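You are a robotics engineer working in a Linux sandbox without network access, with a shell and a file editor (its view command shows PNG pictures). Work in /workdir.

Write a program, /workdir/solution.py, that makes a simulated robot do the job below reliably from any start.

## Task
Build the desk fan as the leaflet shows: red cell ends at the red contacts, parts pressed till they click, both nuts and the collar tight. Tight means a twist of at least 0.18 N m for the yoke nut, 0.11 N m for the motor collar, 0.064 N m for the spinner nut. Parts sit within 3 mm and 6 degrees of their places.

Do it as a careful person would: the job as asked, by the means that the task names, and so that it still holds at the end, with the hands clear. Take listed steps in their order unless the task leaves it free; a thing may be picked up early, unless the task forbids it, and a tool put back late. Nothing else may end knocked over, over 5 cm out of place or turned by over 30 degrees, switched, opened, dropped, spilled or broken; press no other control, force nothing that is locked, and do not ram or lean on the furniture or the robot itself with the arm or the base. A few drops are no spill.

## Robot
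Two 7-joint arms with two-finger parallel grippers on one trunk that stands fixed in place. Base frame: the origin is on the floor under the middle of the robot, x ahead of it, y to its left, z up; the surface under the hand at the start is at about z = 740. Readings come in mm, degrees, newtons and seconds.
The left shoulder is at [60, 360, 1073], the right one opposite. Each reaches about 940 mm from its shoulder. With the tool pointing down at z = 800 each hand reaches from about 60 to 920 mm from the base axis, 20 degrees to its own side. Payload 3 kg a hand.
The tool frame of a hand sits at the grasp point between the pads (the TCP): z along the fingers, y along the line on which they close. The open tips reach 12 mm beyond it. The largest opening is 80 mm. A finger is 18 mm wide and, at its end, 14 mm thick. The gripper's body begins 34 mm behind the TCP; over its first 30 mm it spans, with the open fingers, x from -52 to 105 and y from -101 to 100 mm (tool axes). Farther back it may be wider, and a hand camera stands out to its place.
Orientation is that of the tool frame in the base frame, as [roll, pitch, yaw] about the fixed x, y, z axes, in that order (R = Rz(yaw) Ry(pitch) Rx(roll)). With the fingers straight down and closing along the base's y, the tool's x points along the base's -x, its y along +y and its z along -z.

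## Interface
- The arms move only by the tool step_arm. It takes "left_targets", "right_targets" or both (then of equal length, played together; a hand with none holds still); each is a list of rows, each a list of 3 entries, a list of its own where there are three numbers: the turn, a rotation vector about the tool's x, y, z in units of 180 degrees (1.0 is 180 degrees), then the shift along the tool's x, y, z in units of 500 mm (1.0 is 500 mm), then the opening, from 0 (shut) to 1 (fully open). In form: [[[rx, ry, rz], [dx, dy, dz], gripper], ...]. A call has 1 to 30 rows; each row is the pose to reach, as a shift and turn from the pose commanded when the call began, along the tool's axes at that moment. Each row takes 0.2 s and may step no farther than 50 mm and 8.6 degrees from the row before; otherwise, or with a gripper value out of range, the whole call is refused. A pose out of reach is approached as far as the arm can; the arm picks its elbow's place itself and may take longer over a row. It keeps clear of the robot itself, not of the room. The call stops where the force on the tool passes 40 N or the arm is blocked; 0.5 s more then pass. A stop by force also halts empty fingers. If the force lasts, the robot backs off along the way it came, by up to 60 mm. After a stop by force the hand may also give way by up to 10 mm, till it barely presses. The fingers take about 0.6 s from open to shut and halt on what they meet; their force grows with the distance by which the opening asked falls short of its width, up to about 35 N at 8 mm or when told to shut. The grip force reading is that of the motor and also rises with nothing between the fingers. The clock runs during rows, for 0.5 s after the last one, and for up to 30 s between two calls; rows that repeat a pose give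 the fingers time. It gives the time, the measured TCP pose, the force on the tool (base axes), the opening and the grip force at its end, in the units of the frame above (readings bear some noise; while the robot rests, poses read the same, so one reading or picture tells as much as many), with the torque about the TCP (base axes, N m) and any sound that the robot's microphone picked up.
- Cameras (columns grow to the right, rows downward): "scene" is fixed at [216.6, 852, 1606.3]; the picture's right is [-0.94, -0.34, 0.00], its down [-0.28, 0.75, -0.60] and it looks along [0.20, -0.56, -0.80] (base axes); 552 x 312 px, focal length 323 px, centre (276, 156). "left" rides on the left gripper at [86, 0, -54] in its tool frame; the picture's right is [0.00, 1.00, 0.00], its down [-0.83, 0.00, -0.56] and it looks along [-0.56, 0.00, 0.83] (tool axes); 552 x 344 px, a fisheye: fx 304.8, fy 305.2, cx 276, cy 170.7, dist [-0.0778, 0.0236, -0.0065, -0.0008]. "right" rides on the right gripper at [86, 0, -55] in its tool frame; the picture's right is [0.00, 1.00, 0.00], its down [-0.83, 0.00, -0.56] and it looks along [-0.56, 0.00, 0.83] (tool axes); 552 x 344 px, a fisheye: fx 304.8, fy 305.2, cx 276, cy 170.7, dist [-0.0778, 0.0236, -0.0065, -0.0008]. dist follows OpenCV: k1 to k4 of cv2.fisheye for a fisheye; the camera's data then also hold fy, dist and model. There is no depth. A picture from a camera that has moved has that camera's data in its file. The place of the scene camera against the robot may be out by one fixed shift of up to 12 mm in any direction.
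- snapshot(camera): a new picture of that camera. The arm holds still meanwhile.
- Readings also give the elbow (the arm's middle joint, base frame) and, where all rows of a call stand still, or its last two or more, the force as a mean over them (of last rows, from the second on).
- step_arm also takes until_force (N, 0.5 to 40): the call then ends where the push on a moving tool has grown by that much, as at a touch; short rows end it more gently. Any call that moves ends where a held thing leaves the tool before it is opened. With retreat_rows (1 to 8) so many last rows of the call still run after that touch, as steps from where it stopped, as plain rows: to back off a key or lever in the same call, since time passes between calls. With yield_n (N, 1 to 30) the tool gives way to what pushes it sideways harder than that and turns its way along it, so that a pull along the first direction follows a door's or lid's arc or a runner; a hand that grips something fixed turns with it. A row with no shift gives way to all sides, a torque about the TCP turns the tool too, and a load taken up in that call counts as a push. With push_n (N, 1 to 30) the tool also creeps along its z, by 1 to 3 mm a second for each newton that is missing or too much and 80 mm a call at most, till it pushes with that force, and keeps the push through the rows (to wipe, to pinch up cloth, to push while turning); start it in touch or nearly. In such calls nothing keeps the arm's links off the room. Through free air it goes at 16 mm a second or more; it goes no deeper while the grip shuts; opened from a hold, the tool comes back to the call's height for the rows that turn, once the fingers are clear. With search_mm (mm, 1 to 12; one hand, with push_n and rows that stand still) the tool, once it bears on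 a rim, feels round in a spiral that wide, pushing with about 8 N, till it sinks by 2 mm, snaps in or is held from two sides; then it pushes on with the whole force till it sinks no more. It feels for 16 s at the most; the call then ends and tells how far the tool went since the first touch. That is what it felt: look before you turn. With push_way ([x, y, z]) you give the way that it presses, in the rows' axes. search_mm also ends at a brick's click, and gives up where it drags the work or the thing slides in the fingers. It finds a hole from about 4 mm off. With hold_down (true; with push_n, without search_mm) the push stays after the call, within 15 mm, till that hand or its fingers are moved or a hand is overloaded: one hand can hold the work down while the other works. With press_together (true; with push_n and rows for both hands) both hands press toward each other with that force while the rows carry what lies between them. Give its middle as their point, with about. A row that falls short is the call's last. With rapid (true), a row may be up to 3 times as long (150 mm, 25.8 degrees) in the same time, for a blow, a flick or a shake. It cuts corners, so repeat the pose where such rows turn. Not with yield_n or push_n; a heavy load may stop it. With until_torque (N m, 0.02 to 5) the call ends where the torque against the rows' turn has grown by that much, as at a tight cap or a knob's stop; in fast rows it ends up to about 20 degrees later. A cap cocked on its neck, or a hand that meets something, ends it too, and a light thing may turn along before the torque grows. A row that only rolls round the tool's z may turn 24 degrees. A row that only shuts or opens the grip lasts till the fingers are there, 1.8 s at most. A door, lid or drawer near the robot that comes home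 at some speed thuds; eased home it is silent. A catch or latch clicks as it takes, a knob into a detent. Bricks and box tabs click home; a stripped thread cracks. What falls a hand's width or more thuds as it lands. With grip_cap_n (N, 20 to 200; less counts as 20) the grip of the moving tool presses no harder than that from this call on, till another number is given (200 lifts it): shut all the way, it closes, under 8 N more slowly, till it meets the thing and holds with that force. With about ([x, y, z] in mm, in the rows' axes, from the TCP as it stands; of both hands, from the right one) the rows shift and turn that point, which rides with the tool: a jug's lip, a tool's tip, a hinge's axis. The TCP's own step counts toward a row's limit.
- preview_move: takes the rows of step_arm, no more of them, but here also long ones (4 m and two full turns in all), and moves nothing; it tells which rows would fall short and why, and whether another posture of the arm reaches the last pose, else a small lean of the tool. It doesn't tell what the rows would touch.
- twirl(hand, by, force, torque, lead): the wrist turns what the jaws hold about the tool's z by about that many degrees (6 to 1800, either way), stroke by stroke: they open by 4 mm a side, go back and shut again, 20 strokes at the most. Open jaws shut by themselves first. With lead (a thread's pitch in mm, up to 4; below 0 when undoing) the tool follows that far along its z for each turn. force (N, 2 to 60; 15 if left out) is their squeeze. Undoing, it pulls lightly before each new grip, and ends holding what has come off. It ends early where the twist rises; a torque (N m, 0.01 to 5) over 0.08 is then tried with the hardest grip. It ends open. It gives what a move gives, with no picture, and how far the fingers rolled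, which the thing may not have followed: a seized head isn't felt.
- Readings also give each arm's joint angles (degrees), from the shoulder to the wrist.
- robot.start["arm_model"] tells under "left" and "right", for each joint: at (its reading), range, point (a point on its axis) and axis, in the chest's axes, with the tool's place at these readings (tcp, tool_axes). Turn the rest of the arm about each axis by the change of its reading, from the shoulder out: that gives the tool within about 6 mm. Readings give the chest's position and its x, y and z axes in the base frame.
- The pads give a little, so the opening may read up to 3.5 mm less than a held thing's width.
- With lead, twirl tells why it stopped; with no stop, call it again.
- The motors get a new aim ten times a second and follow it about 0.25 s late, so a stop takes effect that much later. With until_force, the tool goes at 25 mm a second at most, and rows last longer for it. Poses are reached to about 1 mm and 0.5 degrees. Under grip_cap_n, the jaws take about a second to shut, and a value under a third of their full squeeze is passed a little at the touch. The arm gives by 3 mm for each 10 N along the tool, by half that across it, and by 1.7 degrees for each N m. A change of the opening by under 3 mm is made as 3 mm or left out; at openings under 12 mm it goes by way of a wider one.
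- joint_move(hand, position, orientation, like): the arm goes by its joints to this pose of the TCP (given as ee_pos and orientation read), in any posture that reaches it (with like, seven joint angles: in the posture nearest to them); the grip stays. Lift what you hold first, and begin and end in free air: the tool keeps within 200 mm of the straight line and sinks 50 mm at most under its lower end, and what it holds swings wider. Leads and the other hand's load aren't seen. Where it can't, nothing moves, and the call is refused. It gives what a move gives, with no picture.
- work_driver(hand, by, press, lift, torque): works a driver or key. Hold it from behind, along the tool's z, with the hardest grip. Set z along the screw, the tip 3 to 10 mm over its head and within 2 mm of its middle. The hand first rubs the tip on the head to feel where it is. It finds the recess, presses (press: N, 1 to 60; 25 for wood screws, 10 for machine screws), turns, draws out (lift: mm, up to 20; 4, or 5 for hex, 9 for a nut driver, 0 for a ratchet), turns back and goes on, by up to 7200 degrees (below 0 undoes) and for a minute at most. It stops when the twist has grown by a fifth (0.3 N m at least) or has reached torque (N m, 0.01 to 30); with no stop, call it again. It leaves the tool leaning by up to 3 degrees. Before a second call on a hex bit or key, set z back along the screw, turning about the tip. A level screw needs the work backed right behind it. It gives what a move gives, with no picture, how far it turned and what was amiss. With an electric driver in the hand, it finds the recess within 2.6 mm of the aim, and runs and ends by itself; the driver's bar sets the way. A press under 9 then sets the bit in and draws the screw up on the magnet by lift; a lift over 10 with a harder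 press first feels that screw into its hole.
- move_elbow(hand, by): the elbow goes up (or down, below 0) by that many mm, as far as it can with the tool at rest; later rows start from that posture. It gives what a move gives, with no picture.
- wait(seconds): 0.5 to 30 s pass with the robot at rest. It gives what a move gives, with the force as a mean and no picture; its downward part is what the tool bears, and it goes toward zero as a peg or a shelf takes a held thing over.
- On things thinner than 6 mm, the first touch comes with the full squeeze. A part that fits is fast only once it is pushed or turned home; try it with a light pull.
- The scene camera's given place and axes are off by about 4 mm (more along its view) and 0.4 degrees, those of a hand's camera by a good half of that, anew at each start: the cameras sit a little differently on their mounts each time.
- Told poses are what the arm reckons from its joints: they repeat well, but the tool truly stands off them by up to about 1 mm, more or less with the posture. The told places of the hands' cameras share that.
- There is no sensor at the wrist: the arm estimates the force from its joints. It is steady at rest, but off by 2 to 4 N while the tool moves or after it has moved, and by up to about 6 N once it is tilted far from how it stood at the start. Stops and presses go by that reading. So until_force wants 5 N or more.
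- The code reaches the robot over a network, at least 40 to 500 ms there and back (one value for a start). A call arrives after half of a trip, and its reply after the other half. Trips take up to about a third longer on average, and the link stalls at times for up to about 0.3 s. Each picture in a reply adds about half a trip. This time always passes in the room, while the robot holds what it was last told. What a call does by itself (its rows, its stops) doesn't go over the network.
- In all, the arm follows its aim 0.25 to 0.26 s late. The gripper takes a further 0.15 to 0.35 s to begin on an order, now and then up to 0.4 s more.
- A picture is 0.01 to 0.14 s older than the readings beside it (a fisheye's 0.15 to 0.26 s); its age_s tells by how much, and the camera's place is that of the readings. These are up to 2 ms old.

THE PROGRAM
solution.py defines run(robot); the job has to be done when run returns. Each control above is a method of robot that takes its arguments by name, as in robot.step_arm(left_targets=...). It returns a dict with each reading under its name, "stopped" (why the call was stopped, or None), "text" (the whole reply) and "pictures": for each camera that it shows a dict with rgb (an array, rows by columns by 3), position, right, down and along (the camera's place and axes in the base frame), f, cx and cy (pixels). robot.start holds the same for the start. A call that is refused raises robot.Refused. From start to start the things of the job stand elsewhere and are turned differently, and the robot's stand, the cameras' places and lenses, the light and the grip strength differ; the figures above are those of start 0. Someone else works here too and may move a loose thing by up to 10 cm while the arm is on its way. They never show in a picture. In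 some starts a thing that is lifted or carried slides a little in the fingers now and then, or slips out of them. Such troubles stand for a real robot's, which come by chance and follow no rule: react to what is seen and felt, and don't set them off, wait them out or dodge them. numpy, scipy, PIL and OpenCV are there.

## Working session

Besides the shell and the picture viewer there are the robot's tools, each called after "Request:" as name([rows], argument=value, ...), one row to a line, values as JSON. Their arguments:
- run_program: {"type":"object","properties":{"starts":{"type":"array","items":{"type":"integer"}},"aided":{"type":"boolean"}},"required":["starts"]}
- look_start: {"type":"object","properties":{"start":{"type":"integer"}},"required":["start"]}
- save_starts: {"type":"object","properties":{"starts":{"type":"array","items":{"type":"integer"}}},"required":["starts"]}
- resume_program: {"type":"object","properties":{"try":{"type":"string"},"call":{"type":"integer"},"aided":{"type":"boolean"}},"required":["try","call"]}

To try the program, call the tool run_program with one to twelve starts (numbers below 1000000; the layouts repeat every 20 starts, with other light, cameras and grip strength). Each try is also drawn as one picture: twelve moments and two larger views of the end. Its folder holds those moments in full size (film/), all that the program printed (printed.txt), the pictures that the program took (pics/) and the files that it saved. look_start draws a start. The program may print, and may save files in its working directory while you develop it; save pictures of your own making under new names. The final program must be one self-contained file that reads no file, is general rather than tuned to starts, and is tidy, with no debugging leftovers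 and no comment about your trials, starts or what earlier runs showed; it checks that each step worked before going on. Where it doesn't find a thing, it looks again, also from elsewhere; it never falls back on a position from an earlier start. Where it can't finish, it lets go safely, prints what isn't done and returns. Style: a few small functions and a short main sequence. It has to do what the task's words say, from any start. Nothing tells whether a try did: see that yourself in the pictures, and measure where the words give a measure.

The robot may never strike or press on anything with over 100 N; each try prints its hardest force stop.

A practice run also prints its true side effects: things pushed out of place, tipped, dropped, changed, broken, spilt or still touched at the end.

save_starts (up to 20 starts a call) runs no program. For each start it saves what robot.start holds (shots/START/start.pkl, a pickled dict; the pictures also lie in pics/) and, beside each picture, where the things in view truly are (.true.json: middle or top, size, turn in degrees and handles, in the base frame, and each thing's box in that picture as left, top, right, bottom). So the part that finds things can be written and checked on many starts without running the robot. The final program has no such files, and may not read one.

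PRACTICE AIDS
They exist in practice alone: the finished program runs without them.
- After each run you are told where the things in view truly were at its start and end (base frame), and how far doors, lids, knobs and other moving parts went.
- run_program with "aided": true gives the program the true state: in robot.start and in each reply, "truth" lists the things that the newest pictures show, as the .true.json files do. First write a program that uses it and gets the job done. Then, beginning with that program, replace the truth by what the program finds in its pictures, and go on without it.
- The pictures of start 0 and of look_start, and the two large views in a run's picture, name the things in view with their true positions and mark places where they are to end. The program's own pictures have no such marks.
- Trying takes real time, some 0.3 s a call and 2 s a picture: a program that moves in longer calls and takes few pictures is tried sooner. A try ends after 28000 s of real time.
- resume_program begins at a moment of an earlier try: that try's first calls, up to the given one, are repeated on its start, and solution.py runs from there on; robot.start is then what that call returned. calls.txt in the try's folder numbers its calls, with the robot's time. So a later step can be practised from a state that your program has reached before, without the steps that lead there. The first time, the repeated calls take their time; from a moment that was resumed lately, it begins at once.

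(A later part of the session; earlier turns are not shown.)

```bash
cd /workdir && cat src/ea_find.py src/f_bench.py
```

```text
# ---------------------------------------------------------------- finding things

class Plan:
    """The table from above, in squares of 2 mm, as some views agree on it."""

    def __init__(self, views):
        self.views, self.area, self.changed = views, True, None
        self.grid = np.stack(np.meshgrid(np.arange(130, 960, 2.0), np.arange(-490, 840, 2.0), TABLE + 6), -1)[:, :, 0]
        points = self.grid.reshape(-1, 3)
        self.paints, self.weights = np.zeros((2, len(views), len(points)), np.float32)
        for view, paints, weights in zip(views, self.paints, self.weights):
            slant = np.linalg.norm(points[:, :2] - view.eye[:2], axis=1) / (view.eye[2] - TABLE)
            seen = slant < 1.4
            seen[seen] = view.sees(points[seen])
            seen = ndimage.minimum_filter(seen.reshape(self.grid.shape[:2]), 15).ravel()
            seen[seen] = shown(view, points[seen], [])
            paints[seen], weights[seen] = view.paints(points[seen]), np.exp(-(slant[seen] / 0.6) ** 2)
        self.paints, self.weights = self.paints.astype(np.int16), self.weights / (self.weights.sum(0) + 1e-9)

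    def bound(self, leaflet):
        """Leaves out what is beyond the mat or behind the leaflet."""
        labels, _ = ndimage.label(ndimage.binary_opening(self.share(MAT) > 0.6, iterations=3))
        mat = cv2.findNonZero(np.uint8(labels == 1 + np.bincount(labels.ravel())[1:].argmax()))
        x, y, _ = np.moveaxis(apply(turn(z=-heading(leaflet)), self.grid - leaflet[:3, 3]), -1, 0)
        mat = cv2.fillConvexPoly(np.zeros(x.shape, np.uint8), cv2.convexHull(mat), 1)
        return ndimage.binary_erosion(mat, iterations=4) & ((x < -6) | (np.abs(y) > 220))

    def share(self, paint):
        return (self.weights * (self.paints & paint > 0)).sum(0).reshape(self.grid.shape[:2])

    def footprint(self, points):
        outline = cv2.convexHull(np.int32(np.rint((points - self.grid[0, 0])[:, :2] / 2)))
        return cv2.fillConvexPoly(np.zeros(self.grid.shape[:2], np.uint8), outline, 1) > 0

    def patches(self, paint, area):
        """The points of each patch of a paint, without the faint rim that tall things cast."""
        paint, level = (paint | STEEL, 0.65) if paint & STEEL else (paint, 0.3)
        share = self.share(paint)
        labels, _ = ndimage.label(ndimage.binary_closing((share > level) & self.area & area, iterations=2))
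        for k, box in enumerate(ndimage.find_objects(labels)):
            inside = np.where(labels[box] == k + 1, share[box], 0)
            if np.count_nonzero(inside) >= 6 and ndimage.binary_erosion(inside, np.ones((2, 2))).any():
                yield self.grid[box][inside > 0.7 * inside.max()]

    def compare(self, earlier):
        """Notes where something lies that earlier views from the same places do not show."""
        points, share = self.grid.reshape(-1, 3), np.zeros(self.weights.shape[1])
        for view, old, weights in zip(self.views, earlier, self.weights):
            old.pose = old.told @ inv(view.told) @ view.pose
            seen = np.flatnonzero(weights)
            now, before = (picture.colours(picture.project(points[seen])) + 15 for picture in (view, old))
            ratios = np.log(now / before)
            share[seen] += weights[seen] * (np.abs(ratios - np.median(ratios, axis=0)).max(1) > 0.2)
        self.changed = (cv2.blur(share.reshape(self.area.shape), (3, 3)) > 0.45) & (self.share(MAT) < 0.6) & self.area

    def novelties(self):
        """The points of each patch that has changed."""
        labels, count = ndimage.label(ndimage.binary_closing(self.changed, iterations=2))
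        return [self.grid[labels == k + 1] for k in range(count) if np.count_nonzero(labels == k + 1) > 12]

    def best_views(self, point, radius, count=3):
        """The views that show a round place best."""
        ring = point + Round(radius, 0, 0).surface(radius / 2)
        merit = [max(0, shown(view, ring, []).mean() ** 3 - 0.1) / np.linalg.norm(view.eye - point) ** 2 for view in self.views]
        return [self.views[k] for k in np.argsort(merit)[::-1][:count] if merit[k] > 0.3 * max(merit)]


def span(points):
    """The middle and the diameter of the circle round some points, seen from above."""
    middle, radius = cv2.minEnclosingCircle(cv2.convexHull(points[:, :2].astype(np.float32)))
    return np.array(middle), 2 * radius


def bare_share(part, pose, views, others):
    """How much of the table just beside a part's outline shows bare mat, where nothing else is known to be."""
    middle, size = span(apply(pose, part.cloud))
    grid = np.stack(np.meshgrid(*[np.linspace(-25 - size / 2, 25 + size / 2, 60)] * 2, 0), -1)[:, :, 0] + np.r_[middle, TABLE]
    bare = [[True] * 20]
    for view in views:
        seen = shown(view, grid, [(part.shape, pose)])
        away = ndimage.distance_transform_cdt(seen | ~view.sees(grid), "taxicab")
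        beside = grid[seen & (away > 1) & (away < 4)]
        bare.append(view.paints(beside[shown(view, beside, others)]) == MAT)
    return np.concatenate(bare).mean()


def judge(items, views, turns):
    """Fits shapes onto each view from a rough start. Returns how like them the thing is, and their motion."""
    scores, motions = [], []
    for view in views:
        motion, edges, _ = fit(items, [view], (6, 6, 0, 0, 0, 6 * turns), reaches=(8, 5, 3, 2))
        scores.append(edges * paint_share([(shape, motion @ pose) for shape, pose in items], [view]))
        motions.append(motion)
    return np.mean(scores), motions[np.argmax(scores)]


def likeliest(part, poses, views, reach, count=8):
    """Slides a part round each of the poses. Returns the few at which it shows its paints best, some way up or other."""
    offsets = np.stack(np.meshgrid(*[spaced(-reach, reach, max(1.5, reach / 10))] * 2), -1)
    shares = [cv2.GaussianBlur(paint_share(part.items(pose), views, offsets=offsets), (3, 3), 0.6) for pose in poses if views]
    order = np.argsort([-share.max() for share in shares])
    chosen = {*order[:count], *{part.stage(poses[k]): k for k in order[::-1]}.values()}
    return [shift(*offsets.reshape(-1, 2)[shares[k].argmax()]) @ poses[k] for k in order if k in chosen and shares[k].max() > 0.15]


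def relief(things):
    """How high the things stand, in squares of 4 mm."""
    heights = np.full((512, 512), TABLE)
    for thing in things:
        points = apply(thing.pose, thing.cloud)
        np.maximum.at(heights, tuple(np.int32(points[:, :2] // 4).T), points[:, 2])
    return heights


def laid(part, pose, heights):
    """How a part that falls at a pose comes to lie on the things under it: tilted till its middle is lowest."""
    points = apply(pose, part.cloud[::1 + len(part.cloud) // 400])
    middle = points.mean(0)
    tilts = Rotation.from_rotvec([(x, y, 0) for x, y in product(range(-30, 31, 5), repeat=2)], degrees=True)
    x, y, z = np.moveaxis(middle[:, None] + tilts.as_matrix() @ (points - middle).T, 1, 0)
    lifts = (heights[np.int32(x // 4), np.int32(y // 4)] - z).max(1)
    best = np.argmin(lifts + 2 * tilts.magnitude())
    return shift(*middle + lifts[best] * UP) @ turn(*tilts[best].as_rotvec(degrees=True)) @ shift(*-middle) @ pose


def best_fit(part, starts, views):
    """The likeness and the pose of a part from the most promising of some starts, if there is any."""
    turns = len(part.rests()) > 1
    tried = [(*judge(part.items(start), views[:1], turns), start) for start in starts]
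    for _, motion, start in sorted(tried, key=lambda entry: -entry[0])[:1]:
        score, last = judge(part.items(motion @ start), views, turns)
        yield score, last @ motion @ start


def recognise(part, plan, last_seen, free):
    """How like the part each fitting patch is, and each place where it was last seen, with its pose there.
    As it may touch other things, patches also count for just what lies in the area that those leave free."""
    for pose in last_seen:
        middle, size = span(apply(pose, part.cloud))
        views = plan.best_views(np.r_[middle, TABLE], size / 2 + 5)
        if views:
            score, motion = judge(part.items(pose), views, len(part.rests()) > 1)
            yield score * 1.15, motion @ pose
    first = part.shape[0].paint
    for paint, key in ((first, np.vstack([solid.marks for solid in part.shape[:2] if solid.paint == first])), (NOT_MAT, part.cloud)):
        rests = [(rest, *span(apply(rest, key))) for rest in part.rests()]
        for *middle, size in {(*middle, size) for area in (True, free) for middle, size in map(span, plan.patches(paint, area))}:
            poses = [shift(*(middle - at)) @ rest for rest, at, expected in rests if 0.7 * expected - 5 < size < 1.3 * expected + 8]
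            views = plan.best_views(np.r_[middle, TABLE], size / 2 + 5)
            starts = [start for reach in (6, 42)[:1 + (part.cloud[:, 2].max() > 66)] for start in likeliest(part, poses, views[:2], reach)]
            yield from best_fit(part, starts, views)


def recognise_fallen(part, plan, heights):
    """The same for a part that fell: it may lie on other things, wherever the table has changed."""
    rests = [(rest, *span(apply(rest, part.cloud))) for rest in part.rests()]
    for middle, size in map(span, plan.novelties()):
        views = plan.best_views(np.r_[middle, TABLE], size / 2 + 5)
        poses = [shift(*(middle - at)) @ rest for rest, at, expected in rests if 0.35 * expected < size < 1.3 * expected + 15]
        starts = likeliest(part, [laid(part, pose, heights) for pose in poses], views[:2], 12, 24)
        yield from best_fit(part, starts, views)


def sightings(parts, plan, known):
    """Each likeness to a part: its score, the part, its pose. One that may be a piece of a much bigger part counts less."""
    taken = {thing: ndimage.binary_dilation(plan.footprint(thing.points()), iterations=2) for thing in known}
    seen = []
    for part in {part.name: part for part in parts}.values():
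        last_seen = [twin.pose for twin in known if twin.name == part.name]
        free = ~np.any([area for thing, area in taken.items() if thing.name != part.name], axis=0)
        fell = any(twin.tumbled for twin in parts if twin.name == part.name)
        likenesses = list(recognise(part, plan, last_seen, free))
        if fell:
            likenesses += recognise_fallen(part, plan, relief(thing for thing in known if thing.name != part.name))
        for score, pose in likenesses:
            area = plan.footprint(apply(pose, part.cloud))
            if score > 0.22 and area.any():
                seen.append((score * (0.7 + 0.6 * plan.changed[area].mean() if fell else 1), part, pose, area))
    for score, part, pose, area in sorted(seen, key=lambda entry: -entry[0]):
        piece = any(rival > 0.8 * score and whole.sum() > 1.8 * area.sum() and whole[area].mean() > 0.2 for rival, _, _, whole in seen)
        yield score * (0.6 if piece else 1), part, pose


def identify(parts, plan, known):
    """Shares out the places where something lies among parts. Returns the pose of each part that is found."""
    places, entries = [], {}
    for score, part, pose in sightings(parts, plan, known):
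        middle = span(apply(pose, part.cloud))[0]
        if not any(np.linalg.norm(middle - place) < 20 for place in places):
            places.append(middle)
        entries.setdefault((part.name, np.linalg.norm(middle - np.array(places), axis=1).argmin()), (score, pose))
    scores = np.array([[entries.get((part.name, k), [0])[0] for k in range(len(places))] for part in parts])
    return {parts[n]: entries[parts[n].name, k][1] for n, k in zip(*linear_sum_assignment(scores, maximize=True)) if scores[n, k]}


def find_leaflet(plan):
    """The leaflet's pose, by the straight edge on which it stands."""
    bare, best = plan.share(MAT).astype(np.float32), (-np.inf, None)
    for yaw in np.arange(-30, 31, 1.5):
        x, y, _ = np.moveaxis(apply(turn(z=-yaw), np.stack(np.meshgrid(*[np.arange(-240, 241, 2)] * 2, 0), -1)[:, :, 0]), -1, 0)
        inside, before = (x > 0) & (x < 16) & (np.abs(y) < 210), (x > -16) & (x < 16) & (np.abs(y) < 226)
        match = cv2.filter2D(1 - 2 * bare, -1, np.float32(2.0 * inside - before), borderType=cv2.BORDER_CONSTANT)
        match[:, plan.grid[0, :, 0] < 450] = match[:, plan.grid[0, :, 0] > 930] = 0
        best = max(best, (match.max(), shift(*plan.grid.reshape(-1, 3)[match.argmax(), :2], TABLE) @ turn(z=yaw)), key=lambda entry: entry[0])
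    return best[1] @ turn(y=30)


# ---------------------------------------------------------------- what is where, and what the hands can do

# A part's pose before it is taken, the tool's pose and the width there, the part's pose when let go and at rest.
Move = namedtuple("Move", "cost hand source pick width goal result home")
GAP = 5.0  # between each open finger and the part that it is to grip


class Bench:
    """The table as far as it is known."""

    def __init__(self, robot):
        self.left, self.right = self.hands = Hand(robot, "left"), Hand(robot, "right")
        self.parts = make_parts()
        self.foot = self.parts[0]
        self.leaflet, self.tray = self.fixtures = make_fixtures()
        self.spots, self.first_views, self.parked = None, {}, set()
        self.surveys = self.setbacks = 0

    def named(self, *names):
        return [part for name in names for part in self.parts if part.name == name]

    def things(self, but=()):
        held = [hand.held for hand in self.hands]
        return [part for part in self.parts + self.fixtures if part.pose is not None and part not in (*but, *held)]

    def cloud(self, but=()):
        return np.vstack([np.zeros((1, 3))] + [apply(part.pose, part.cloud) for part in self.things(but)])

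    def travel(self, hand, goal, opening=None):
        """Takes a hand to the goal, no higher than needed. The other one gets out of the way first."""
        self.park(self.right if hand is self.left else self.left)
        self.parked.discard(hand)
        self.lead(hand, goal, opening)

    def park(self, hand):
        if hand not in self.parked:
            self.lead(hand, shift(*hand.chain.shoulder[:2], 1100) @ turn(z=55 if hand is self.left else -55) @ shift(400) @ DOWN)
            self.parked.add(hand)

    def lead(self, hand, goal, opening=None):
        """Leads a hand along a free route; by its joints where there is none or the arm falls short."""
        if apart(hand.aim, hand.pose) > 2.5:
            hand.aim = hand.pose
        legs = self.free_route(hand, goal) if hand.held or abs(hand.joints[2]) < 50 else None
        if legs:
            check(hand.play(sum(legs, []) + [goal] * 2, opening), "the arm was stopped on its way")
        if not legs or not hand.is_at(goal):
            hand.swing(goal)
            check(hand.play(between(hand.aim, goal) + [goal] * 2, opening) and hand.is_at(goal), "the arm did not get there")

    def free_route(self, hand, goal):
        cloud, floor = self.cloud(), max(hand.aim[2, 3], goal[2, 3])
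        if apart(hand.aim, goal) > 80:
            hanging = max((tool[2, 3] - apply(tool @ hand.hold, hand.held.cloud)[:, 2].min()
                           for tool in (hand.aim, goal) if hand.held), default=0)
            floor = max(floor, TABLE + 60 + max(15, hanging))
        for height in np.arange(floor, 1200, 30):
            legs = hand.chain.route(hand.joints, hand.aim, goal, height)
            if legs and all(room(WIDE_HAND, tool, cloud) > 18 and (not hand.held or room(hand.held.shape, tool @ hand.hold, cloud) > 18)
                            for tool in legs[1]):
                return legs
        return None

    # ---- planning

    def foot_is_handy(self):
        """Whether the foot stands clear of the leaflet, and where the left hand can work on it from straight above."""
        middle = self.foot.pose[:2, 3]
        clear = np.linalg.norm(self.leaflet.points()[:, :2] - middle, axis=1).min()
        return clear > 100 and 380 < np.linalg.norm(middle - self.left.chain.shoulder[:2]) < 750

    def can_stand(self, hand, tool, opening, cloud):
        """Whether a hand can come down to a tool pose without touching anything."""
        if too_low(tool) > 0.2:
            return False
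        joints = hand.chain.posture(tool)
        if hand.chain.slack(joints) < 5 or hand.chain.slack(hand.chain.solve(raised(tool, 70), joints)) < 3:
            return False
        return arm_room(hand.chain, joints, cloud) > 10 and comes_down(tool, opening, cloud)

    def moves(self, hand, part, picks, goals, home=False):
        """The ways for a hand to take a part by one of the picks to one of the goals (cost, pose let go, pose at rest)."""
        others = self.cloud([part])
        around = np.vstack([others, apply(picks[0][1], part.cloud)])
        holds = np.array([inv(source) @ tool for _, source, tool, _ in picks])
        places = np.array([goal for _, goal, _ in goals]).reshape(-1, 4, 4) @ holds[:, None]
        drops = too_low(places)
        chance = np.random.default_rng(self.setbacks).uniform(0, 15 * self.setbacks, len(picks))
        costs = np.add.outer(chance + [cost + hand.chain.strain(tool) for cost, _, tool, _ in picks], [goal[0] for goal in goals]) + 30 * drops ** 2
        can_pick, tried = {}, set()
        for k, n in zip(*np.unravel_index(np.argsort(costs, axis=None, kind="stable"), costs.shape)):
            _, source, pick, width = picks[k]
            if k not in can_pick:
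                can_pick[k] = self.can_stand(hand, pick, width + 2 * GAP, around)
            if can_pick[k] and drops[k, n] < 8:
                place = raised(places[k, n], drops[k, n])
                key = (np.round(place, 2) + 0.0).tobytes()
                if key not in tried and self.can_stand(hand, place, width + 4, others) and can_carry(hand.chain, pick, place):
                    yield Move(costs[k, n] + hand.chain.strain(place), hand, source, pick, width, *goals[n][1:], home)
                tried.add(key)

    def free_spots(self, part, near, avoid, count=8):
        """Bare places on the table that the left hand reaches well, far from the poses to avoid."""
        grid = self.spots
        for pose in avoid:
            grid = grid[np.linalg.norm(grid - pose[:2, 3], axis=1) > 200]
        out = np.linalg.norm(grid - self.left.chain.shoulder[:2], axis=1)
        cloud, radius = self.cloud([part]), np.linalg.norm(part.cloud[:, :2], axis=1).max()
        gap = cKDTree(cloud[:, :2]).query(grid)[0] - radius
        cost = np.linalg.norm(grid - near[:2, 3], axis=1) / 3 + np.abs(out - 560) / 2 - 2 * np.minimum(gap, 70)
        spots = []
        for k in np.argsort(cost):
            if gap[k] > 22 and 400 < out[k] < 740 and all(np.linalg.norm(grid[k] - spot) > 65 for spot in spots):
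                spots.append(grid[k])
        return spots[:count]

    def put_downs(self, part, pose, tip=False, avoid=()):
        """The handiest moves that set a part on a free spot, as it lies or tipped by a quarter turn toward standing."""
        rest = part.nearest_rest(pose)
        rest, as_it_lies = (part.rested(turn(z=-heading(rest)) @ shift(*-rest[:3, 3]) @ at) for at in (rest, pose))
        leaning = [(0, rest)] + [(60, as_it_lies)] * (angle_between(rest, as_it_lies) > 8)
        if tip:
            tilt, way = (0, np.sign(rest[2, 1])) if part.stage(pose) == 1 else (part.side.tilts[1], 1)
            rest = part.rested(turn(x=tilt))
            leaning = [(20 * left, part.rested(turn(x=tilt + way * left))) for left in (6, 12, 18, 24)]
        spots = [(15 * rank + abs(yaw) / 10, shift(*spot) @ turn(z=heading(pose) + yaw))
                 for rank, spot in enumerate(self.free_spots(part, pose, avoid)) for yaw in range(-180, 180, 30)]
        goals = [(far + awkward, spot @ attitude, spot @ rest) for far, spot in spots for awkward, attitude in leaning]
        picks = list(grips(part, pose, TILTS, rough=not tip))
        for hand in self.hands:
            yield from handiest(self.moves(hand, part, picks, goals))

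    def onward(self, part, pose):
        """The handiest moves that bring a part on: to its seat if it stands, else toward standing."""
        if part.stage(pose):
            return self.put_downs(part, pose, tip=True)
        homes = [raised(part.home, part.short) @ turn(z=spin) for spin in part.spins]
        return handiest(self.moves(self.left, part, list(grips(part, pose, part.tilts)), [(0, home, home) for home in homes], home=True))

    def has_room_at_seat(self, part):
        cloud = self.cloud([part])
        return any(self.can_stand(self.left, tool, width + 4, cloud) for _, _, tool, width in grips(part, raised(part.home, part.short), part.tilts))

    def plan(self, part):
        """The next move for a part: one that brings it to its seat, or after which it can be brought on."""
        for moves in ([] if part.is_aloft() else self.onward(part, part.pose), self.put_downs(part, part.pose)):
            for move in moves:
                if move.home or any(self.onward(part, move.result)):
                    return move
        return None


def handiest(moves):
    return sorted(islice(moves, 14), key=lambda move: move.cost)


def can_carry(chain, pick, place):
    return chain.route(chain.posture(pick), pick, place, max(pick[2, 3], place[2, 3]) + 90) is not None


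def rough_grips(part, pose):
    """Grips across a part at any yaw: at its middle, or higher up if it lies on something.
    They do to carry it, though it may turn in them."""
    points = apply(pose, part.cloud)
    for yaw, (aside, up) in product(ANY_YAW, [(0, 0), *product((0, -12, 12), (6, 12) * part.is_aloft())]):
        frame = shift(*points.mean(0)) @ turn(z=heading(pose) + yaw) @ shift(aside, 0, up)
        x, y, z = apply(inv(frame), points).T
        well_in, y = (y[(np.abs(x) < 10) & (z > -depth)] for depth in (6, 12))
        if np.any((np.abs(x) < 5) & (z > -5)) and np.ptp(y) < min(68, np.ptp(well_in) + 2):
            cost = 150 + 4 * abs(wrap(yaw, 90)) + 3 * abs(aside) + 5 * up
            yield cost, apply(inv(pose) @ frame, (0, y.min() + np.ptp(y) / 2, 0)), np.ptp(y), (yaw,)


def grips(part, pose, tilts, rough=False):
    """Each way to grip a part: its cost, the part's pose or one that looks the same, the tool's pose, the width."""
    stage = part.stage(pose)
    choices = [(0, *grip) for grip in ([(part.side.point, part.side.width, ALONG_X)] if stage else part.grips)]
    if rough and not part.hangs and (stage == 1 or part.beds or part.is_aloft()):
        choices += rough_grips(part, pose)
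    sources = [pose @ turn(z=spin) for spin in (part.spins[::2] if stage == 2 else (0,))]
    askew = rotvec(pose @ inv(part.nearest_rest(pose)))
    askew *= 4 < np.linalg.norm(askew) < 35
    for source, tilt, (cost, point, width, yaws) in product(sources, tilts, choices):
        corner = 12 * np.cos(np.radians(tilt)) + 9 * abs(np.sin(np.radians(tilt)))
        for yaw in yaws:
            tool = shift(*apply(source, point)) @ turn(*askew * (cost == 0)) @ turn(z=heading(source) + yaw) @ turn(y=tilt) @ DOWN
            yield cost + 3 * abs(tilt), source, raised(tool, max(corner - 12, TABLE + 1.5 + corner - tool[2, 3])), width


def room(shape, pose, cloud):
    """How far a shape keeps from a cloud of points."""
    local = apply(inv(pose), cloud[(np.abs(cloud - pose[:3, 3]).max(1) < 180) & (cloud[:, 2] > pose[2, 3] - 80)])
    return min(solid.distance(local).min(initial=100.0) for solid in shape)


def comes_down(tool, opening, cloud):
    """Whether a hand on its way straight down to a pose misses all points of a cloud."""
    body = cloud[(np.abs(cloud[:, :2] - tool[:2, 3]).max(1) < 190) & (cloud[:, 2] > TABLE + table_room(tool, HAND_BODY) - 3)]
    tips = cloud[(np.abs(cloud[:, :2] - tool[:2, 3]).max(1) < 45 + opening / 2) & (cloud[:, 2] > tool[2, 3] - 18)]
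    for points, boxes, margin in ((tips, finger_shape(opening), 0.6), (body, HAND_BODY, 2.0)):
        for box in boxes:
            enter, leave = slab(apply(inv(tool), points), -tool[2, :3], box.low - margin, box.high + margin)
            if np.any(np.maximum(enter.max(1), 0) < leave.min(1)):
                return False
    return True


def table_room(tools, boxes):
    corners = np.array([(box.low, box.high) for box in boxes])
    return tools[..., 2, 3] - TABLE + (corners * tools[..., None, None, 2, :3]).min(-2).sum(-1).min(-1)


def too_low(tools):
    """By how much tool poses have to be raised to keep the hand off the table."""
    return np.maximum(0, np.maximum(1.2 - table_room(tools, WIDE_HAND), 2.7 - table_room(tools, HAND_BODY)))


def arm_room(chain, joints, cloud):
    """How far the wrist and the forearm keep from the table, the other arm and a cloud of points."""
    tool, points, _ = chain.forward(joints)
    spine = np.vstack([np.linspace(points[3], points[5], 7), apply(tool, (0, 0, -195))])
    other_arm = np.linalg.norm(spine[:, :2] - chain.shoulder[:2] * [1, -1], axis=1).min() - 160
    return min(spine[:, 2].min() - TABLE, other_arm, cKDTree(spine).query(cloud[::8])[0].min(initial=200.0)) - 70
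```

```bash
cd /workdir && cat src/g_work.py src/h_job.py src/z_main.py
```

```text
# ---------------------------------------------------------------- looking

def measure(bench, part, views, freedom, least=0.0, starts=(), reaches=(10, 6, 4, 3, 2), loyalty=1.0, **options):
    """Corrects a part's pose from pictures, beginning at that pose and at other starts.

    The fit that shows most of the part's edges and paints counts. Returns its score, which has to reach the least.
    Paints fade in the hand's shadow, so clear edges make up for them, and those of a held part are left out."""
    others = [thing.item for thing in bench.things(part.body) if apart(thing.pose, part.pose) < 250]
    fits = []
    for start in (part.pose, *starts):
        motion, edges, length = fit(part.items(start), views, freedom, others, reaches=reaches, **options)
        paint = paint_share(part.items(motion @ start), views, others) if part in bench.things() else 1
        bare = bare_share(part, motion @ start, views, others) if part in bench.things() and part.side and starts else 1
        merit = edges * np.sqrt(paint * length) * bare * (1 if fits else loyalty)
        fits.append((merit, edges * max(edges, np.sqrt(paint)), motion @ start))
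    _, score, pose = max(fits, key=lambda entry: entry[0])
    check(score >= least * 0.9 ** bench.setbacks, f"the {part.name} is not where it should be")
    part.move_to(pose)
    return score


def leeway(part, spread, lift=0.0):
    """The freedom of a part that slides and turns on the table, or in all ways if it lies on something else.
    With lift, several views also tell its height."""
    loose = spread * part.is_aloft()
    return spread, spread, max(lift, loose), loose, loose, spread * (len(part.rests()) > 1)


def viewpoints(bench, hand, target, distance, yaws):
    """Tool poses from which a hand's camera looks at a point."""
    cloud = bench.cloud()
    for yaw in yaws:
        for tilt in (10, 25, -10, 40):
            tool = turn(z=hand.chain.bearing(shift(*target)) - hand.chain.sense * yaw) @ turn(y=tilt) @ DOWN
            tool = shift(*(target - apply(tool, CAMERA + distance * GAZE))) @ tool
            if bench.can_stand(hand, raised(tool, -25), 80, cloud):
                yield tool
                break


def look_round(bench, hands, target, distance, count):
    """Pictures of a point from several sides, by the first of the hands that can take enough."""
    yaws = (0, 90, -90, 170, 45, -45) if count > 2 else (60, -40, 0, 120, -90)
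    choices = [(hand, list(islice(viewpoints(bench, hand, target, far, yaws), count))) for far in (distance, distance + 50) for hand in hands]
    hand, tools = max(choices, key=lambda choice: min(len(choice[1]), 2 + count // 4))
    check(tools, "there is no room to look")
    views = []
    for tool in sorted(tools, key=lambda tool: hand.chain.posture(tool)[6]):
        bench.travel(hand, tool, 80)
        views.append(hand.look())
    return views


def survey(bench):
    """Looks over the whole table, from other places than last time, and finds the foot and all loose things."""
    aside, views = (-35, 45) if bench.surveys % 2 else (0, 0), []
    bench.surveys += 1
    for hand, rows in ((bench.right, (-260, 0)), (bench.left, (250, 520))):
        for y, way in zip(rows, (1, -1)):
            for x, tilt in ((370, 30), (520, 25), (670, 18))[::way]:
                tool = shift(*np.add((x, y), aside), HIGH) @ turn(y=tilt) @ DOWN
                if hand.chain.slack(hand.chain.posture(tool)) > 3:
                    bench.travel(hand, tool, 80)
                    views.append(hand.look())
    bench.leaflet.pose = find_leaflet(Plan(views))
    for view in views:
        view.load = [([Block((0, 1), (-235, 235), (0, 325))], bench.leaflet.pose)]
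    plan = Plan(views)
    plan.area = plan.bound(bench.leaflet.pose)
    plan.compare(bench.first_views.setdefault(aside, views))
    bench.spots = plan.grid[::12, ::12][ndimage.binary_erosion(plan.area, iterations=30)[::12, ::12]][:, :2]
    found = identify([part for part in bench.parts if part not in bench.foot.riders], plan, bench.things())
    for part, pose in found.items():
        part.move_to(pose)
    cells = [pose for part, pose in found.items() if part.beds]
    if len(cells) == 2 and apart(*cells) < 50:
        bench.tray.pose = shift(*(cells[0] + cells[1])[:2, 3] / 2, TABLE) @ turn(z=heading(cells[0]))


def all_rests(part):
    """All ways in which a part may rest where it is."""
    middle = span(apply(part.pose, part.cloud))[0]
    return [shift(*(middle - span(apply(rest, part.cloud))[0])) @ rest for rest in part.rests()]


def leans(pose):
    return [inv(pose) @ shift(*pose[:3, 3]) @ turn(x, y) @ shift(*-pose[:3, 3]) @ pose for x, y in ((0, 0), (18, 0), (-18, 0), (0, 18), (0, -18))]


def perches(part):
    """Ways in which a part may lie askew about where it is, if that is on top of something."""
    tilts, yaws = range(-18, 19, 6), (0,) if part.spins == ANY_YAW else (-7, 0, 7)
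    return [raised(part.pose, z) @ turn(z=yaw) @ turn(x, y) for z, yaw, x, y in product((0, 7), yaws, tilts, tilts) if part.is_aloft()]


def calibrate(bench, hand, parts):
    """Finds how a hand's camera sits on its mount, from one of some parts seen from all sides and from the fingers."""
    part = parts[bench.setbacks % len(parts)]
    check(part.pose is not None, f"the {part.name} was not found")
    views = look_round(bench, [hand], part.pose[:3, 3] + 15 * UP, 190, 4)
    loose = 2.5, 2.5, 2.5, 0.3, 0.3, 0.3
    measure(bench, part, views, leeway(part, 5), mount_freedom=loose, reaches=(16, 12, 8))
    measure(bench, part, views[::2], leeway(part, 3), starts=all_rests(part))
    measure(bench, part, views, leeway(part, 3), 0.55, mount_freedom=loose, reaches=(8, 6, 4, 3, 2, 2))
    hand.mount_error = inv(views[0].told) @ views[0].pose


def rim_clarity(part, pose, views):
    """How clearly the views show a part's rim at a pose. A middling value if none of them faces it."""
    clear = [np.full(6, 0.47)]
    for view in views:
        points, tangents = visible_edges([part.side.rim], pose, view, [(part.shape, pose)])
        sight = apply(inv(pose), view.eye) - points
        facing = np.abs(sight[:, 2]) > 0.3 * np.linalg.norm(sight, axis=1)
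        if facing.any():
            clear.append(find_edges(view, apply(pose, points[facing]), tangents[facing] @ pose[:3, :3].T, 1.5)[1])
    return np.concatenate(clear).mean()


def inspect(bench, part):
    """Looks closely at the foot or a loose part, to be sure that it is there and how it lies."""
    check(part.pose is not None, f"the {part.name} was not found")
    points = part.points()
    middle, size = (points.min(0) + points.max(0)) / 2, np.ptp(points, axis=0).max()
    views = look_round(bench, bench.hands, middle, 130 + size / 2, 3 if len(part.attitudes()) > 1 else 2)
    starts = likeliest(part, all_rests(part) + perches(part), views, 9, 8 if part.riders else 16)
    crowded = part.tumbled and room(part.shape, part.pose, bench.cloud([part])) < 10
    for lift in (4, 10, 16, 22) if crowded else ():
        starts += likeliest(part, [raised(rest, lift) @ tilt for rest in all_rests(part) for tilt in leans(rest)], views, 9)
    measure(bench, part, views, (5,) * 6 if crowded else leeway(part, 5), 0.31, starts, reaches=(14, 9, 5, 3, 2))
    if part.tumbled and part.side and part.side.rim:
        ends = part.pose, part.pose @ shift(z=part.cloud[:, 2].max()) @ turn(y=180)
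        part.pose = max(ends, key=lambda pose: rim_clarity(part, pose, views))
    measure(bench, part, views, leeway(part, 1, 0.5), reaches=(4, 3, 2))
    part.settle()


def follow_foot(bench, views, turned=0.0):
    """Finds the foot with all that is on it again, after it may have slid a little, or turned clockwise by up to
    the given angle. Returns how far it did turn."""
    foot, before = bench.foot, bench.foot.pose
    starts = [before @ turn(z=-angle) for angle in np.arange(6, turned + 3, 6)]
    measure(bench, foot, views, leeway(foot, 3, 0.5 * (len(views) > 1)), 0.25, starts, reaches=(12, 8, 5, 3, 2))
    foot.settle()
    return heading(inv(foot.pose) @ before)


def regard(bench, hand, pushed=False):
    """Takes a picture and finds how the held part sits in the fingers now. It may have slid, and it may have swung
    round the pads if it hangs aside or was pushed against something."""
    part, view = hand.held, hand.look()
    part.pose, view.load = hand.pose @ hand.hold, ()
    pads, swings = hand.pose @ shift(z=2 if part.hangs else 8), part.hangs or pushed
    starts = [raised(part.pose, z) for z in (4, -4, *(-10, -16, -22, -28) * part.hangs)]
    starts += [pads @ turn(y=angle) @ inv(pads) @ part.pose for angle in (-12, -8, -4, 4, 8, 12) if swings]
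    measure(bench, part, [view], (0.1, 0.2, 0.5, 0.1, 0.25 + 2 * swings, 0.1), 0.15, starts, loyalty=1.2, pivot=upright(pads))
    hand.hold = inv(hand.pose) @ part.pose
    view.load = hand.load()
    return view


# ---------------------------------------------------------------- taking and putting down

def pick(bench, part, move):
    hand, grip, part.pose = move.hand, inv(move.source) @ move.pick, move.source
    bench.travel(hand, raised(move.pick, 55), move.width + 2 * GAP)
    from_above = hand.look()
    measure(bench, part, [from_above], leeway(part, 2), 0.25)
    tool = part.pose @ grip
    hand.approach(tool)
    check(apart(hand.pose, tool) < 2.5, f"the fingers met something on their way to the {part.name}")
    measure(bench, part, [from_above, hand.look()], leeway(part, 1, 0.5), reaches=(5, 3, 2))
    hand.grip(0)
    check((0.8 if move.home else 0.4) * move.width - 1 < hand.width < move.width + 2.5, f"the fingers missed the {part.name}")
    pivot = shift(*part.pose[:3, 3] - hand.pose[:3, 3]) @ upright(hand.pose)
    measure(bench, part, [hand.look()], np.multiply(leeway(part, 1, 1), (0.25, 1, 0.25, 1, 1, 1)), reaches=(6, 4, 3, 2), pivot=pivot)
    hand.held, hand.hold, hand.held_width = part, inv(hand.pose) @ part.pose, hand.width
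    hand.way_back = move._replace(goal=part.pose, result=part.pose, home=False)
    hand.rise(30)


def release(hand):
    hand.held = None
    hand.go(hand.eased())
    hand.grip(max(hand.width + 7, 14))
    hand.rise(40)


def put_down(bench, move):
    hand, part = move.hand, move.hand.held
    tool = move.goal @ inv(hand.hold)
    tool = raised(tool, too_low(tool))
    bench.travel(hand, raised(tool, 25))
    hand.approach(tool)
    part.pose = move.result
    release(hand)


def carry_off(bench, part, *avoid):
    """Sets a part on a free spot, far from the poses to avoid."""
    inspect(bench, part)
    move = next(bench.put_downs(part, part.pose, avoid=avoid), None)
    check(move, f"there is no way to move the {part.name} aside")
    pick(bench, part, move)
    put_down(bench, move)


def make_room(bench, part):
    """Moves away the loose thing that crowds a part most, or its seat if there is no room at that."""
    place = part.pose if bench.has_room_at_seat(part) else part.home

    def crowding(other):
        points = other.points()
        return (points[:, 2] - np.linalg.norm(points[:, :2] - place[:2, 3], axis=1) / 1.5).max()

    other = max(bench.things([part, bench.foot, *bench.foot.riders, *bench.fixtures]), key=crowding, default=None)
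    check(other and apart(other.pose, place) < 220, f"there is no way to grip the {part.name}")
    carry_off(bench, other, part.pose, part.home)


def fetch(bench, part):
    """Takes a part with the left hand as it is needed, if need be by way of other places on the table."""
    for _ in range(7):
        inspect(bench, part)
        move = bench.has_room_at_seat(part) and bench.plan(part)
        if not move:
            make_room(bench, part)
            continue
        pick(bench, part, move)
        if move.home:
            return move
        put_down(bench, move)
    raise Trouble(f"the {part.name} could not be brought to its seat")


# ---------------------------------------------------------------- mounting

# Where to try, one after the other, if a part does not go in.
ASIDES = (0, 0), (-0.8, 0), (0.8, 0), (0, 0.8), (0, -0.8), (0, 0), (-1.6, 0), (1.6, 0)


def line_up(bench, part, seat, aside, pushed):
    """Brings the held part to hover over its seat, or a little aside. Returns its pose on that seat."""
    hand, views = bench.left, []
    for height in (65, 15):
        bench.travel(hand, raised(part.onto.pose @ seat, part.entry + height) @ inv(hand.hold))
        views.append(regard(bench, hand, pushed))
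    bench.foot.settle()
    measure(bench, bench.foot, views, (0.5, 0.5, 0.2, 0, 0, 0.3), 0.25, reaches=(7, 5, 3, 2))
    goal = part.onto.pose @ seat
    hand.hover(shift(*upright(hand.pose)[:2, :2] @ aside, part.entry + 2) @ goal)
    return goal


def sink(bench, part, goal):
    """Lowers the hovering part with no more than a light push. Tells whether it went in."""
    hand, within = bench.left, 2 if part.thread else 3.5 if part.press else 5
    gap = lambda: (hand.pose @ hand.hold - goal)[2, 3]
    hand.lower(raised(hand.aim, -gap() - (0 if part.short and part.press else 1 if part.hangs else 3)), 7)
    if part.hangs:
        regard(bench, hand)
    before = np.inf
    while not part.hangs and within < gap() < before - 0.8:
        before = gap()
        hand.push(9)
    log('  gap', part.name, gap(), (hand.pose @ hand.hold - goal)[:2, 3], lean(inv(goal) @ hand.pose @ hand.hold), hand.force, hand.clicks)
    return gap() <= within and lean(inv(goal) @ hand.pose @ hand.hold) < 3


def press(hand, part):
    """Pushes harder and harder until there is a click, and tells whether there was."""
    for force in range(12, part.press + 1, 6):
        hand.push(force)
        if hand.clicks:
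            return True
    hand.rise(-2)
    return hand.clicks > 0


def set_in(bench, part, move):
    """Sets the held part on its seat, or on the start of its thread, and presses it home if the fingers can."""
    hand, seat, first_hold = bench.left, inv(part.onto.pose) @ move.goal, bench.left.hold
    hand.clicks = 0
    for attempt, aside in enumerate(ASIDES):
        goal = line_up(bench, part, seat, aside, pushed=attempt > 0)
        if not part.hangs and angle_between(first_hold, hand.hold) > 7:
            break
        went_in = sink(bench, part, goal)
        if went_in and part.press and not part.short and not part.hangs:
            went_in = press(hand, part)
            log('  pressed', part.name, (hand.pose @ hand.hold - goal)[2, 3], hand.force, hand.clicks)
        if went_in or hand.clicks and part.press:
            part.pose, part.turned = goal if part.thread else raised(goal, -part.short), 0.0
            bench.foot.riders.append(part)
            release(hand)
            part.fast = part.press > 0 and hand.clicks > 0
            return
    raise Trouble(f"the {part.name} does not go in")


def check_seat(bench, part, condition, trouble):
    """A part that isn't on its seat as it should be counts as loose again, to be found and set in anew."""
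    if not condition:
        bench.foot.riders.remove(part)
        part.seated, part.tumbled = False, True
        raise Trouble(trouble)


def press_home(bench, part):
    """Presses a part that lies on its seat till it clicks: a wide one with the palm, others with the shut fingers."""
    hand, cloud = bench.left, bench.cloud([part])
    reach, opening, yaws, tilts = (-34.5, 60, ALONG_X, TILTS[:1]) if part.hangs else (12, 0, ANY_YAW, TILTS[:3])
    spot = shift(*part.home[:2, 3], part.points()[:, 2].max() + reach)
    tools = [spot @ turn(z=heading(part.pose) + yaw) @ turn(y=tilt) @ DOWN for tilt in tilts for yaw in yaws]
    tools.sort(key=lambda tool: hand.chain.strain(tool) + 3 * angle_between(tool, upright(tool)) + angle_between(tool, hand.pose) / 10)
    tool = next((tool for tool in tools if bench.can_stand(hand, tool, opening, cloud)), None)
    check(tool is not None, f"there is no room to press the {part.name}")
    bench.travel(hand, raised(tool, part.short + 15), opening)
    hand.lower(raised(tool, -2), 7)
    log('  touch', part.name, hand.pose[2, 3] - tool[2, 3], hand.force, hand.clicks)
    part.fast = hand.pose[2, 3] - tool[2, 3] < part.short + 5 and press(hand, part)
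    log('  pressed', part.name, hand.pose[2, 3] - tool[2, 3], hand.force, hand.clicks)
    hand.rise(60)
    check_seat(bench, part, part.fast, f"the {part.name} did not click")


def stroke_window(bench, hand, part, opening):
    """The tool pose and the angle of the longest stroke for which there is room round a nut."""
    cloud, angles = bench.cloud([part]), np.arange(0, 360, 2)
    tools = [raised(part.home, part.thread.grip) @ DOWN @ turn(z=angle) for angle in angles]
    free = np.array([comes_down(raised(tool, -2.5), opening, cloud) for tool in tools])
    for stroke in (70, 46, 26, 22):
        room_for = ndimage.minimum_filter1d(free, stroke // 2 + 4, mode="wrap")
        middles = [tools[k] for k in np.flatnonzero(room_for & np.roll(room_for, 1) | room_for & (stroke < 26))]
        middles = [tool for tool in middles if hand.chain.strain(tool) < np.inf]
        for middle in sorted(middles, key=hand.chain.strain):
            ends = [middle @ turn(z=side * stroke / 2) for side in SIDES]
            if all(bench.can_stand(hand, end, opening, cloud) for end in ends):
                return ends[0], stroke
    raise Trouble(f"there is no room to turn the {part.name}")


def turn_nut(bench, part, twists, warily):
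    """Turns a nut by up to six strokes, pushing as it turns, and notes the twist after each. Where the nut may be
    tight, the foot may have turned along, so the hand lifts off at once. Returns the last stroke's angle."""
    hand, thread, width = bench.left, part.thread, part.grips[0][1]
    opening = width + 9
    start, widest = stroke_window(bench, hand, part, opening)
    bench.travel(hand, raised(start, 70), opening)
    check(hand.approach(start), f"the fingers met something on their way to the {part.name}")
    for count in range(1, 7):
        angle = min(widest, 26 if warily else max(26, 360 * (thread.turns - part.turned)))
        hand.play([hand.aim] * 5 + rolls(hand.aim, angle), 0, push_n=thread.push)
        check(abs(hand.width - width) < 4, f"the fingers missed the {part.name}")
        part.turned += angle / 360
        twists.append(hand.torque[2])
        log('  stroke', count, angle, 'Tz', twists[-1], twists[-1] - np.median(twists), 'z', hand.pose[2, 3] - start[2, 3], hand.force, hand.width)
        eased = hand.eased()
        if warily or count == 6 or part.turned > thread.turns - 0.2 or twists[-1] > np.median(twists) + 0.2:
            break
        back = rolls(eased, -angle)
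        back += between(back[-1], start)
        hand.play([eased] * 2 + back, [0] + [opening] * (len(back) + 1))
    hand.play([eased] * 2, [0, opening])
    hand.rise(70, rest=2)
    return angle


def tighten(bench, part):
    """Screws a nut down its whole thread, and on till two strokes in a row show that it is tight: by their twist,
    or by turning the pressed foot along."""
    twists, proofs = [], 0
    for _ in range(45):
        angle = turn_nut(bench, part, twists, warily=proofs > 0)
        view = bench.left.look()
        slip = follow_foot(bench, [view], angle + 6)
        proofs = proofs + 1 if slip > 3 or twists[-1] > np.median(twists) + part.thread.twist + 0.2 else 0
        measure(bench, part, [view], (0, 0, 2, 0, 0, 0), reaches=(6, 4, 3, 2))
        log('  height', (part.pose - part.home)[2, 3], part.turned, slip, proofs); truth(part.name, 'foot')
        if proofs >= 2 and part.turned > part.thread.turns:
            check((part.pose - part.home)[2, 3] < 2, f"the {part.name} is tight before it is down")
            part.pose, part.fast = part.home, True
            return
    raise Trouble(f"the {part.name} does not get tight")


def confirm(bench, part):
    """Looks at the fan as it is now, to follow the foot and to see that a part that is still free is on its seat."""
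    target = np.r_[bench.foot.pose[:2, 3], bench.foot.points()[:, 2].max() - 25]
    views = look_round(bench, [bench.left], target, 185, 2)
    follow_foot(bench, views)
    if not part.fast:
        height = part.pose[2, 3]
        score = measure(bench, part, views, (1, 1, 1, 0, 0, 1.0 * (part.spins != ANY_YAW)), reaches=(5, 3, 2))
        off = (part.pose - part.home)[:3, 3]
        log('  seat', part.name, off, round(wrap(heading(inv(part.home) @ part.pose), 180), 1))
        check_seat(bench, part, score > 0.22 and np.hypot(*off[:2]) < 2.2 and off[2] < part.short + 2.5, f"the {part.name} is not on its seat")
        part.pose, part.seated = at_height(part.pose, height), True


def mount(bench, part):
    if not bench.foot.riders and not bench.foot_is_handy():
        carry_off(bench, bench.foot, bench.foot.pose)
        inspect(bench, bench.foot)
    elif bench.setbacks:
        inspect(bench, bench.foot)
    part.tumbled |= bench.setbacks > 2
    if part not in bench.foot.riders:
        set_in(bench, part, fetch(bench, part))
    if part.press and not part.fast:
        press_home(bench, part)
    confirm(bench, part)
    if part.thread and not part.fast:
        tighten(bench, part)
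        confirm(bench, part)


# ---------------------------------------------------------------- the job

def let_go(bench):
    """Puts back what a hand holds, and lifts the hands off the work."""
    for hand in bench.hands:
        hand.aim = hand.eased() if hand.force[2] < 4 else hand.aim
        if hand.held:
            hand.grip(0)
            hand.rise(45)
            put_down(bench, hand.way_back)
        elif hand not in bench.parked:
            release(hand)


def insist(bench, step, *things):
    """Does a step. After a setback it lets go, looks over the table anew and tries again."""
    for bench.setbacks in range(7):
        try:
            if bench.setbacks:
                let_go(bench)
                survey(bench)
            return step(bench, *things)
        except (Trouble, bench.left.robot.Refused) as trouble:
            print(f"Setback: {trouble}")
    raise Trouble("too many setbacks")


def find_all(bench):
    if not bench.setbacks:
        survey(bench)
    missing = [part.name for part in bench.parts if part.pose is None]
    check(not missing or bench.setbacks > 1, f"not found: {', '.join(missing)}")


def run(robot):
    bench = Bench(robot)
    to_do = bench.parts[1:]
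    try:
        insist(bench, find_all)
        insist(bench, calibrate, bench.right, bench.named("guard", "cover", "foot"))
        insist(bench, calibrate, bench.left, bench.named("foot"))
        insist(bench, find_all)
        while to_do:
            insist(bench, mount, to_do[0])
            to_do.pop(0)
    except Trouble:
        print("Not done:", ", ".join(part.name for part in to_do))
    for step in (let_go, lambda bench: bench.park(bench.left)):
        with suppress(Trouble, robot.Refused):
            step(bench)
```

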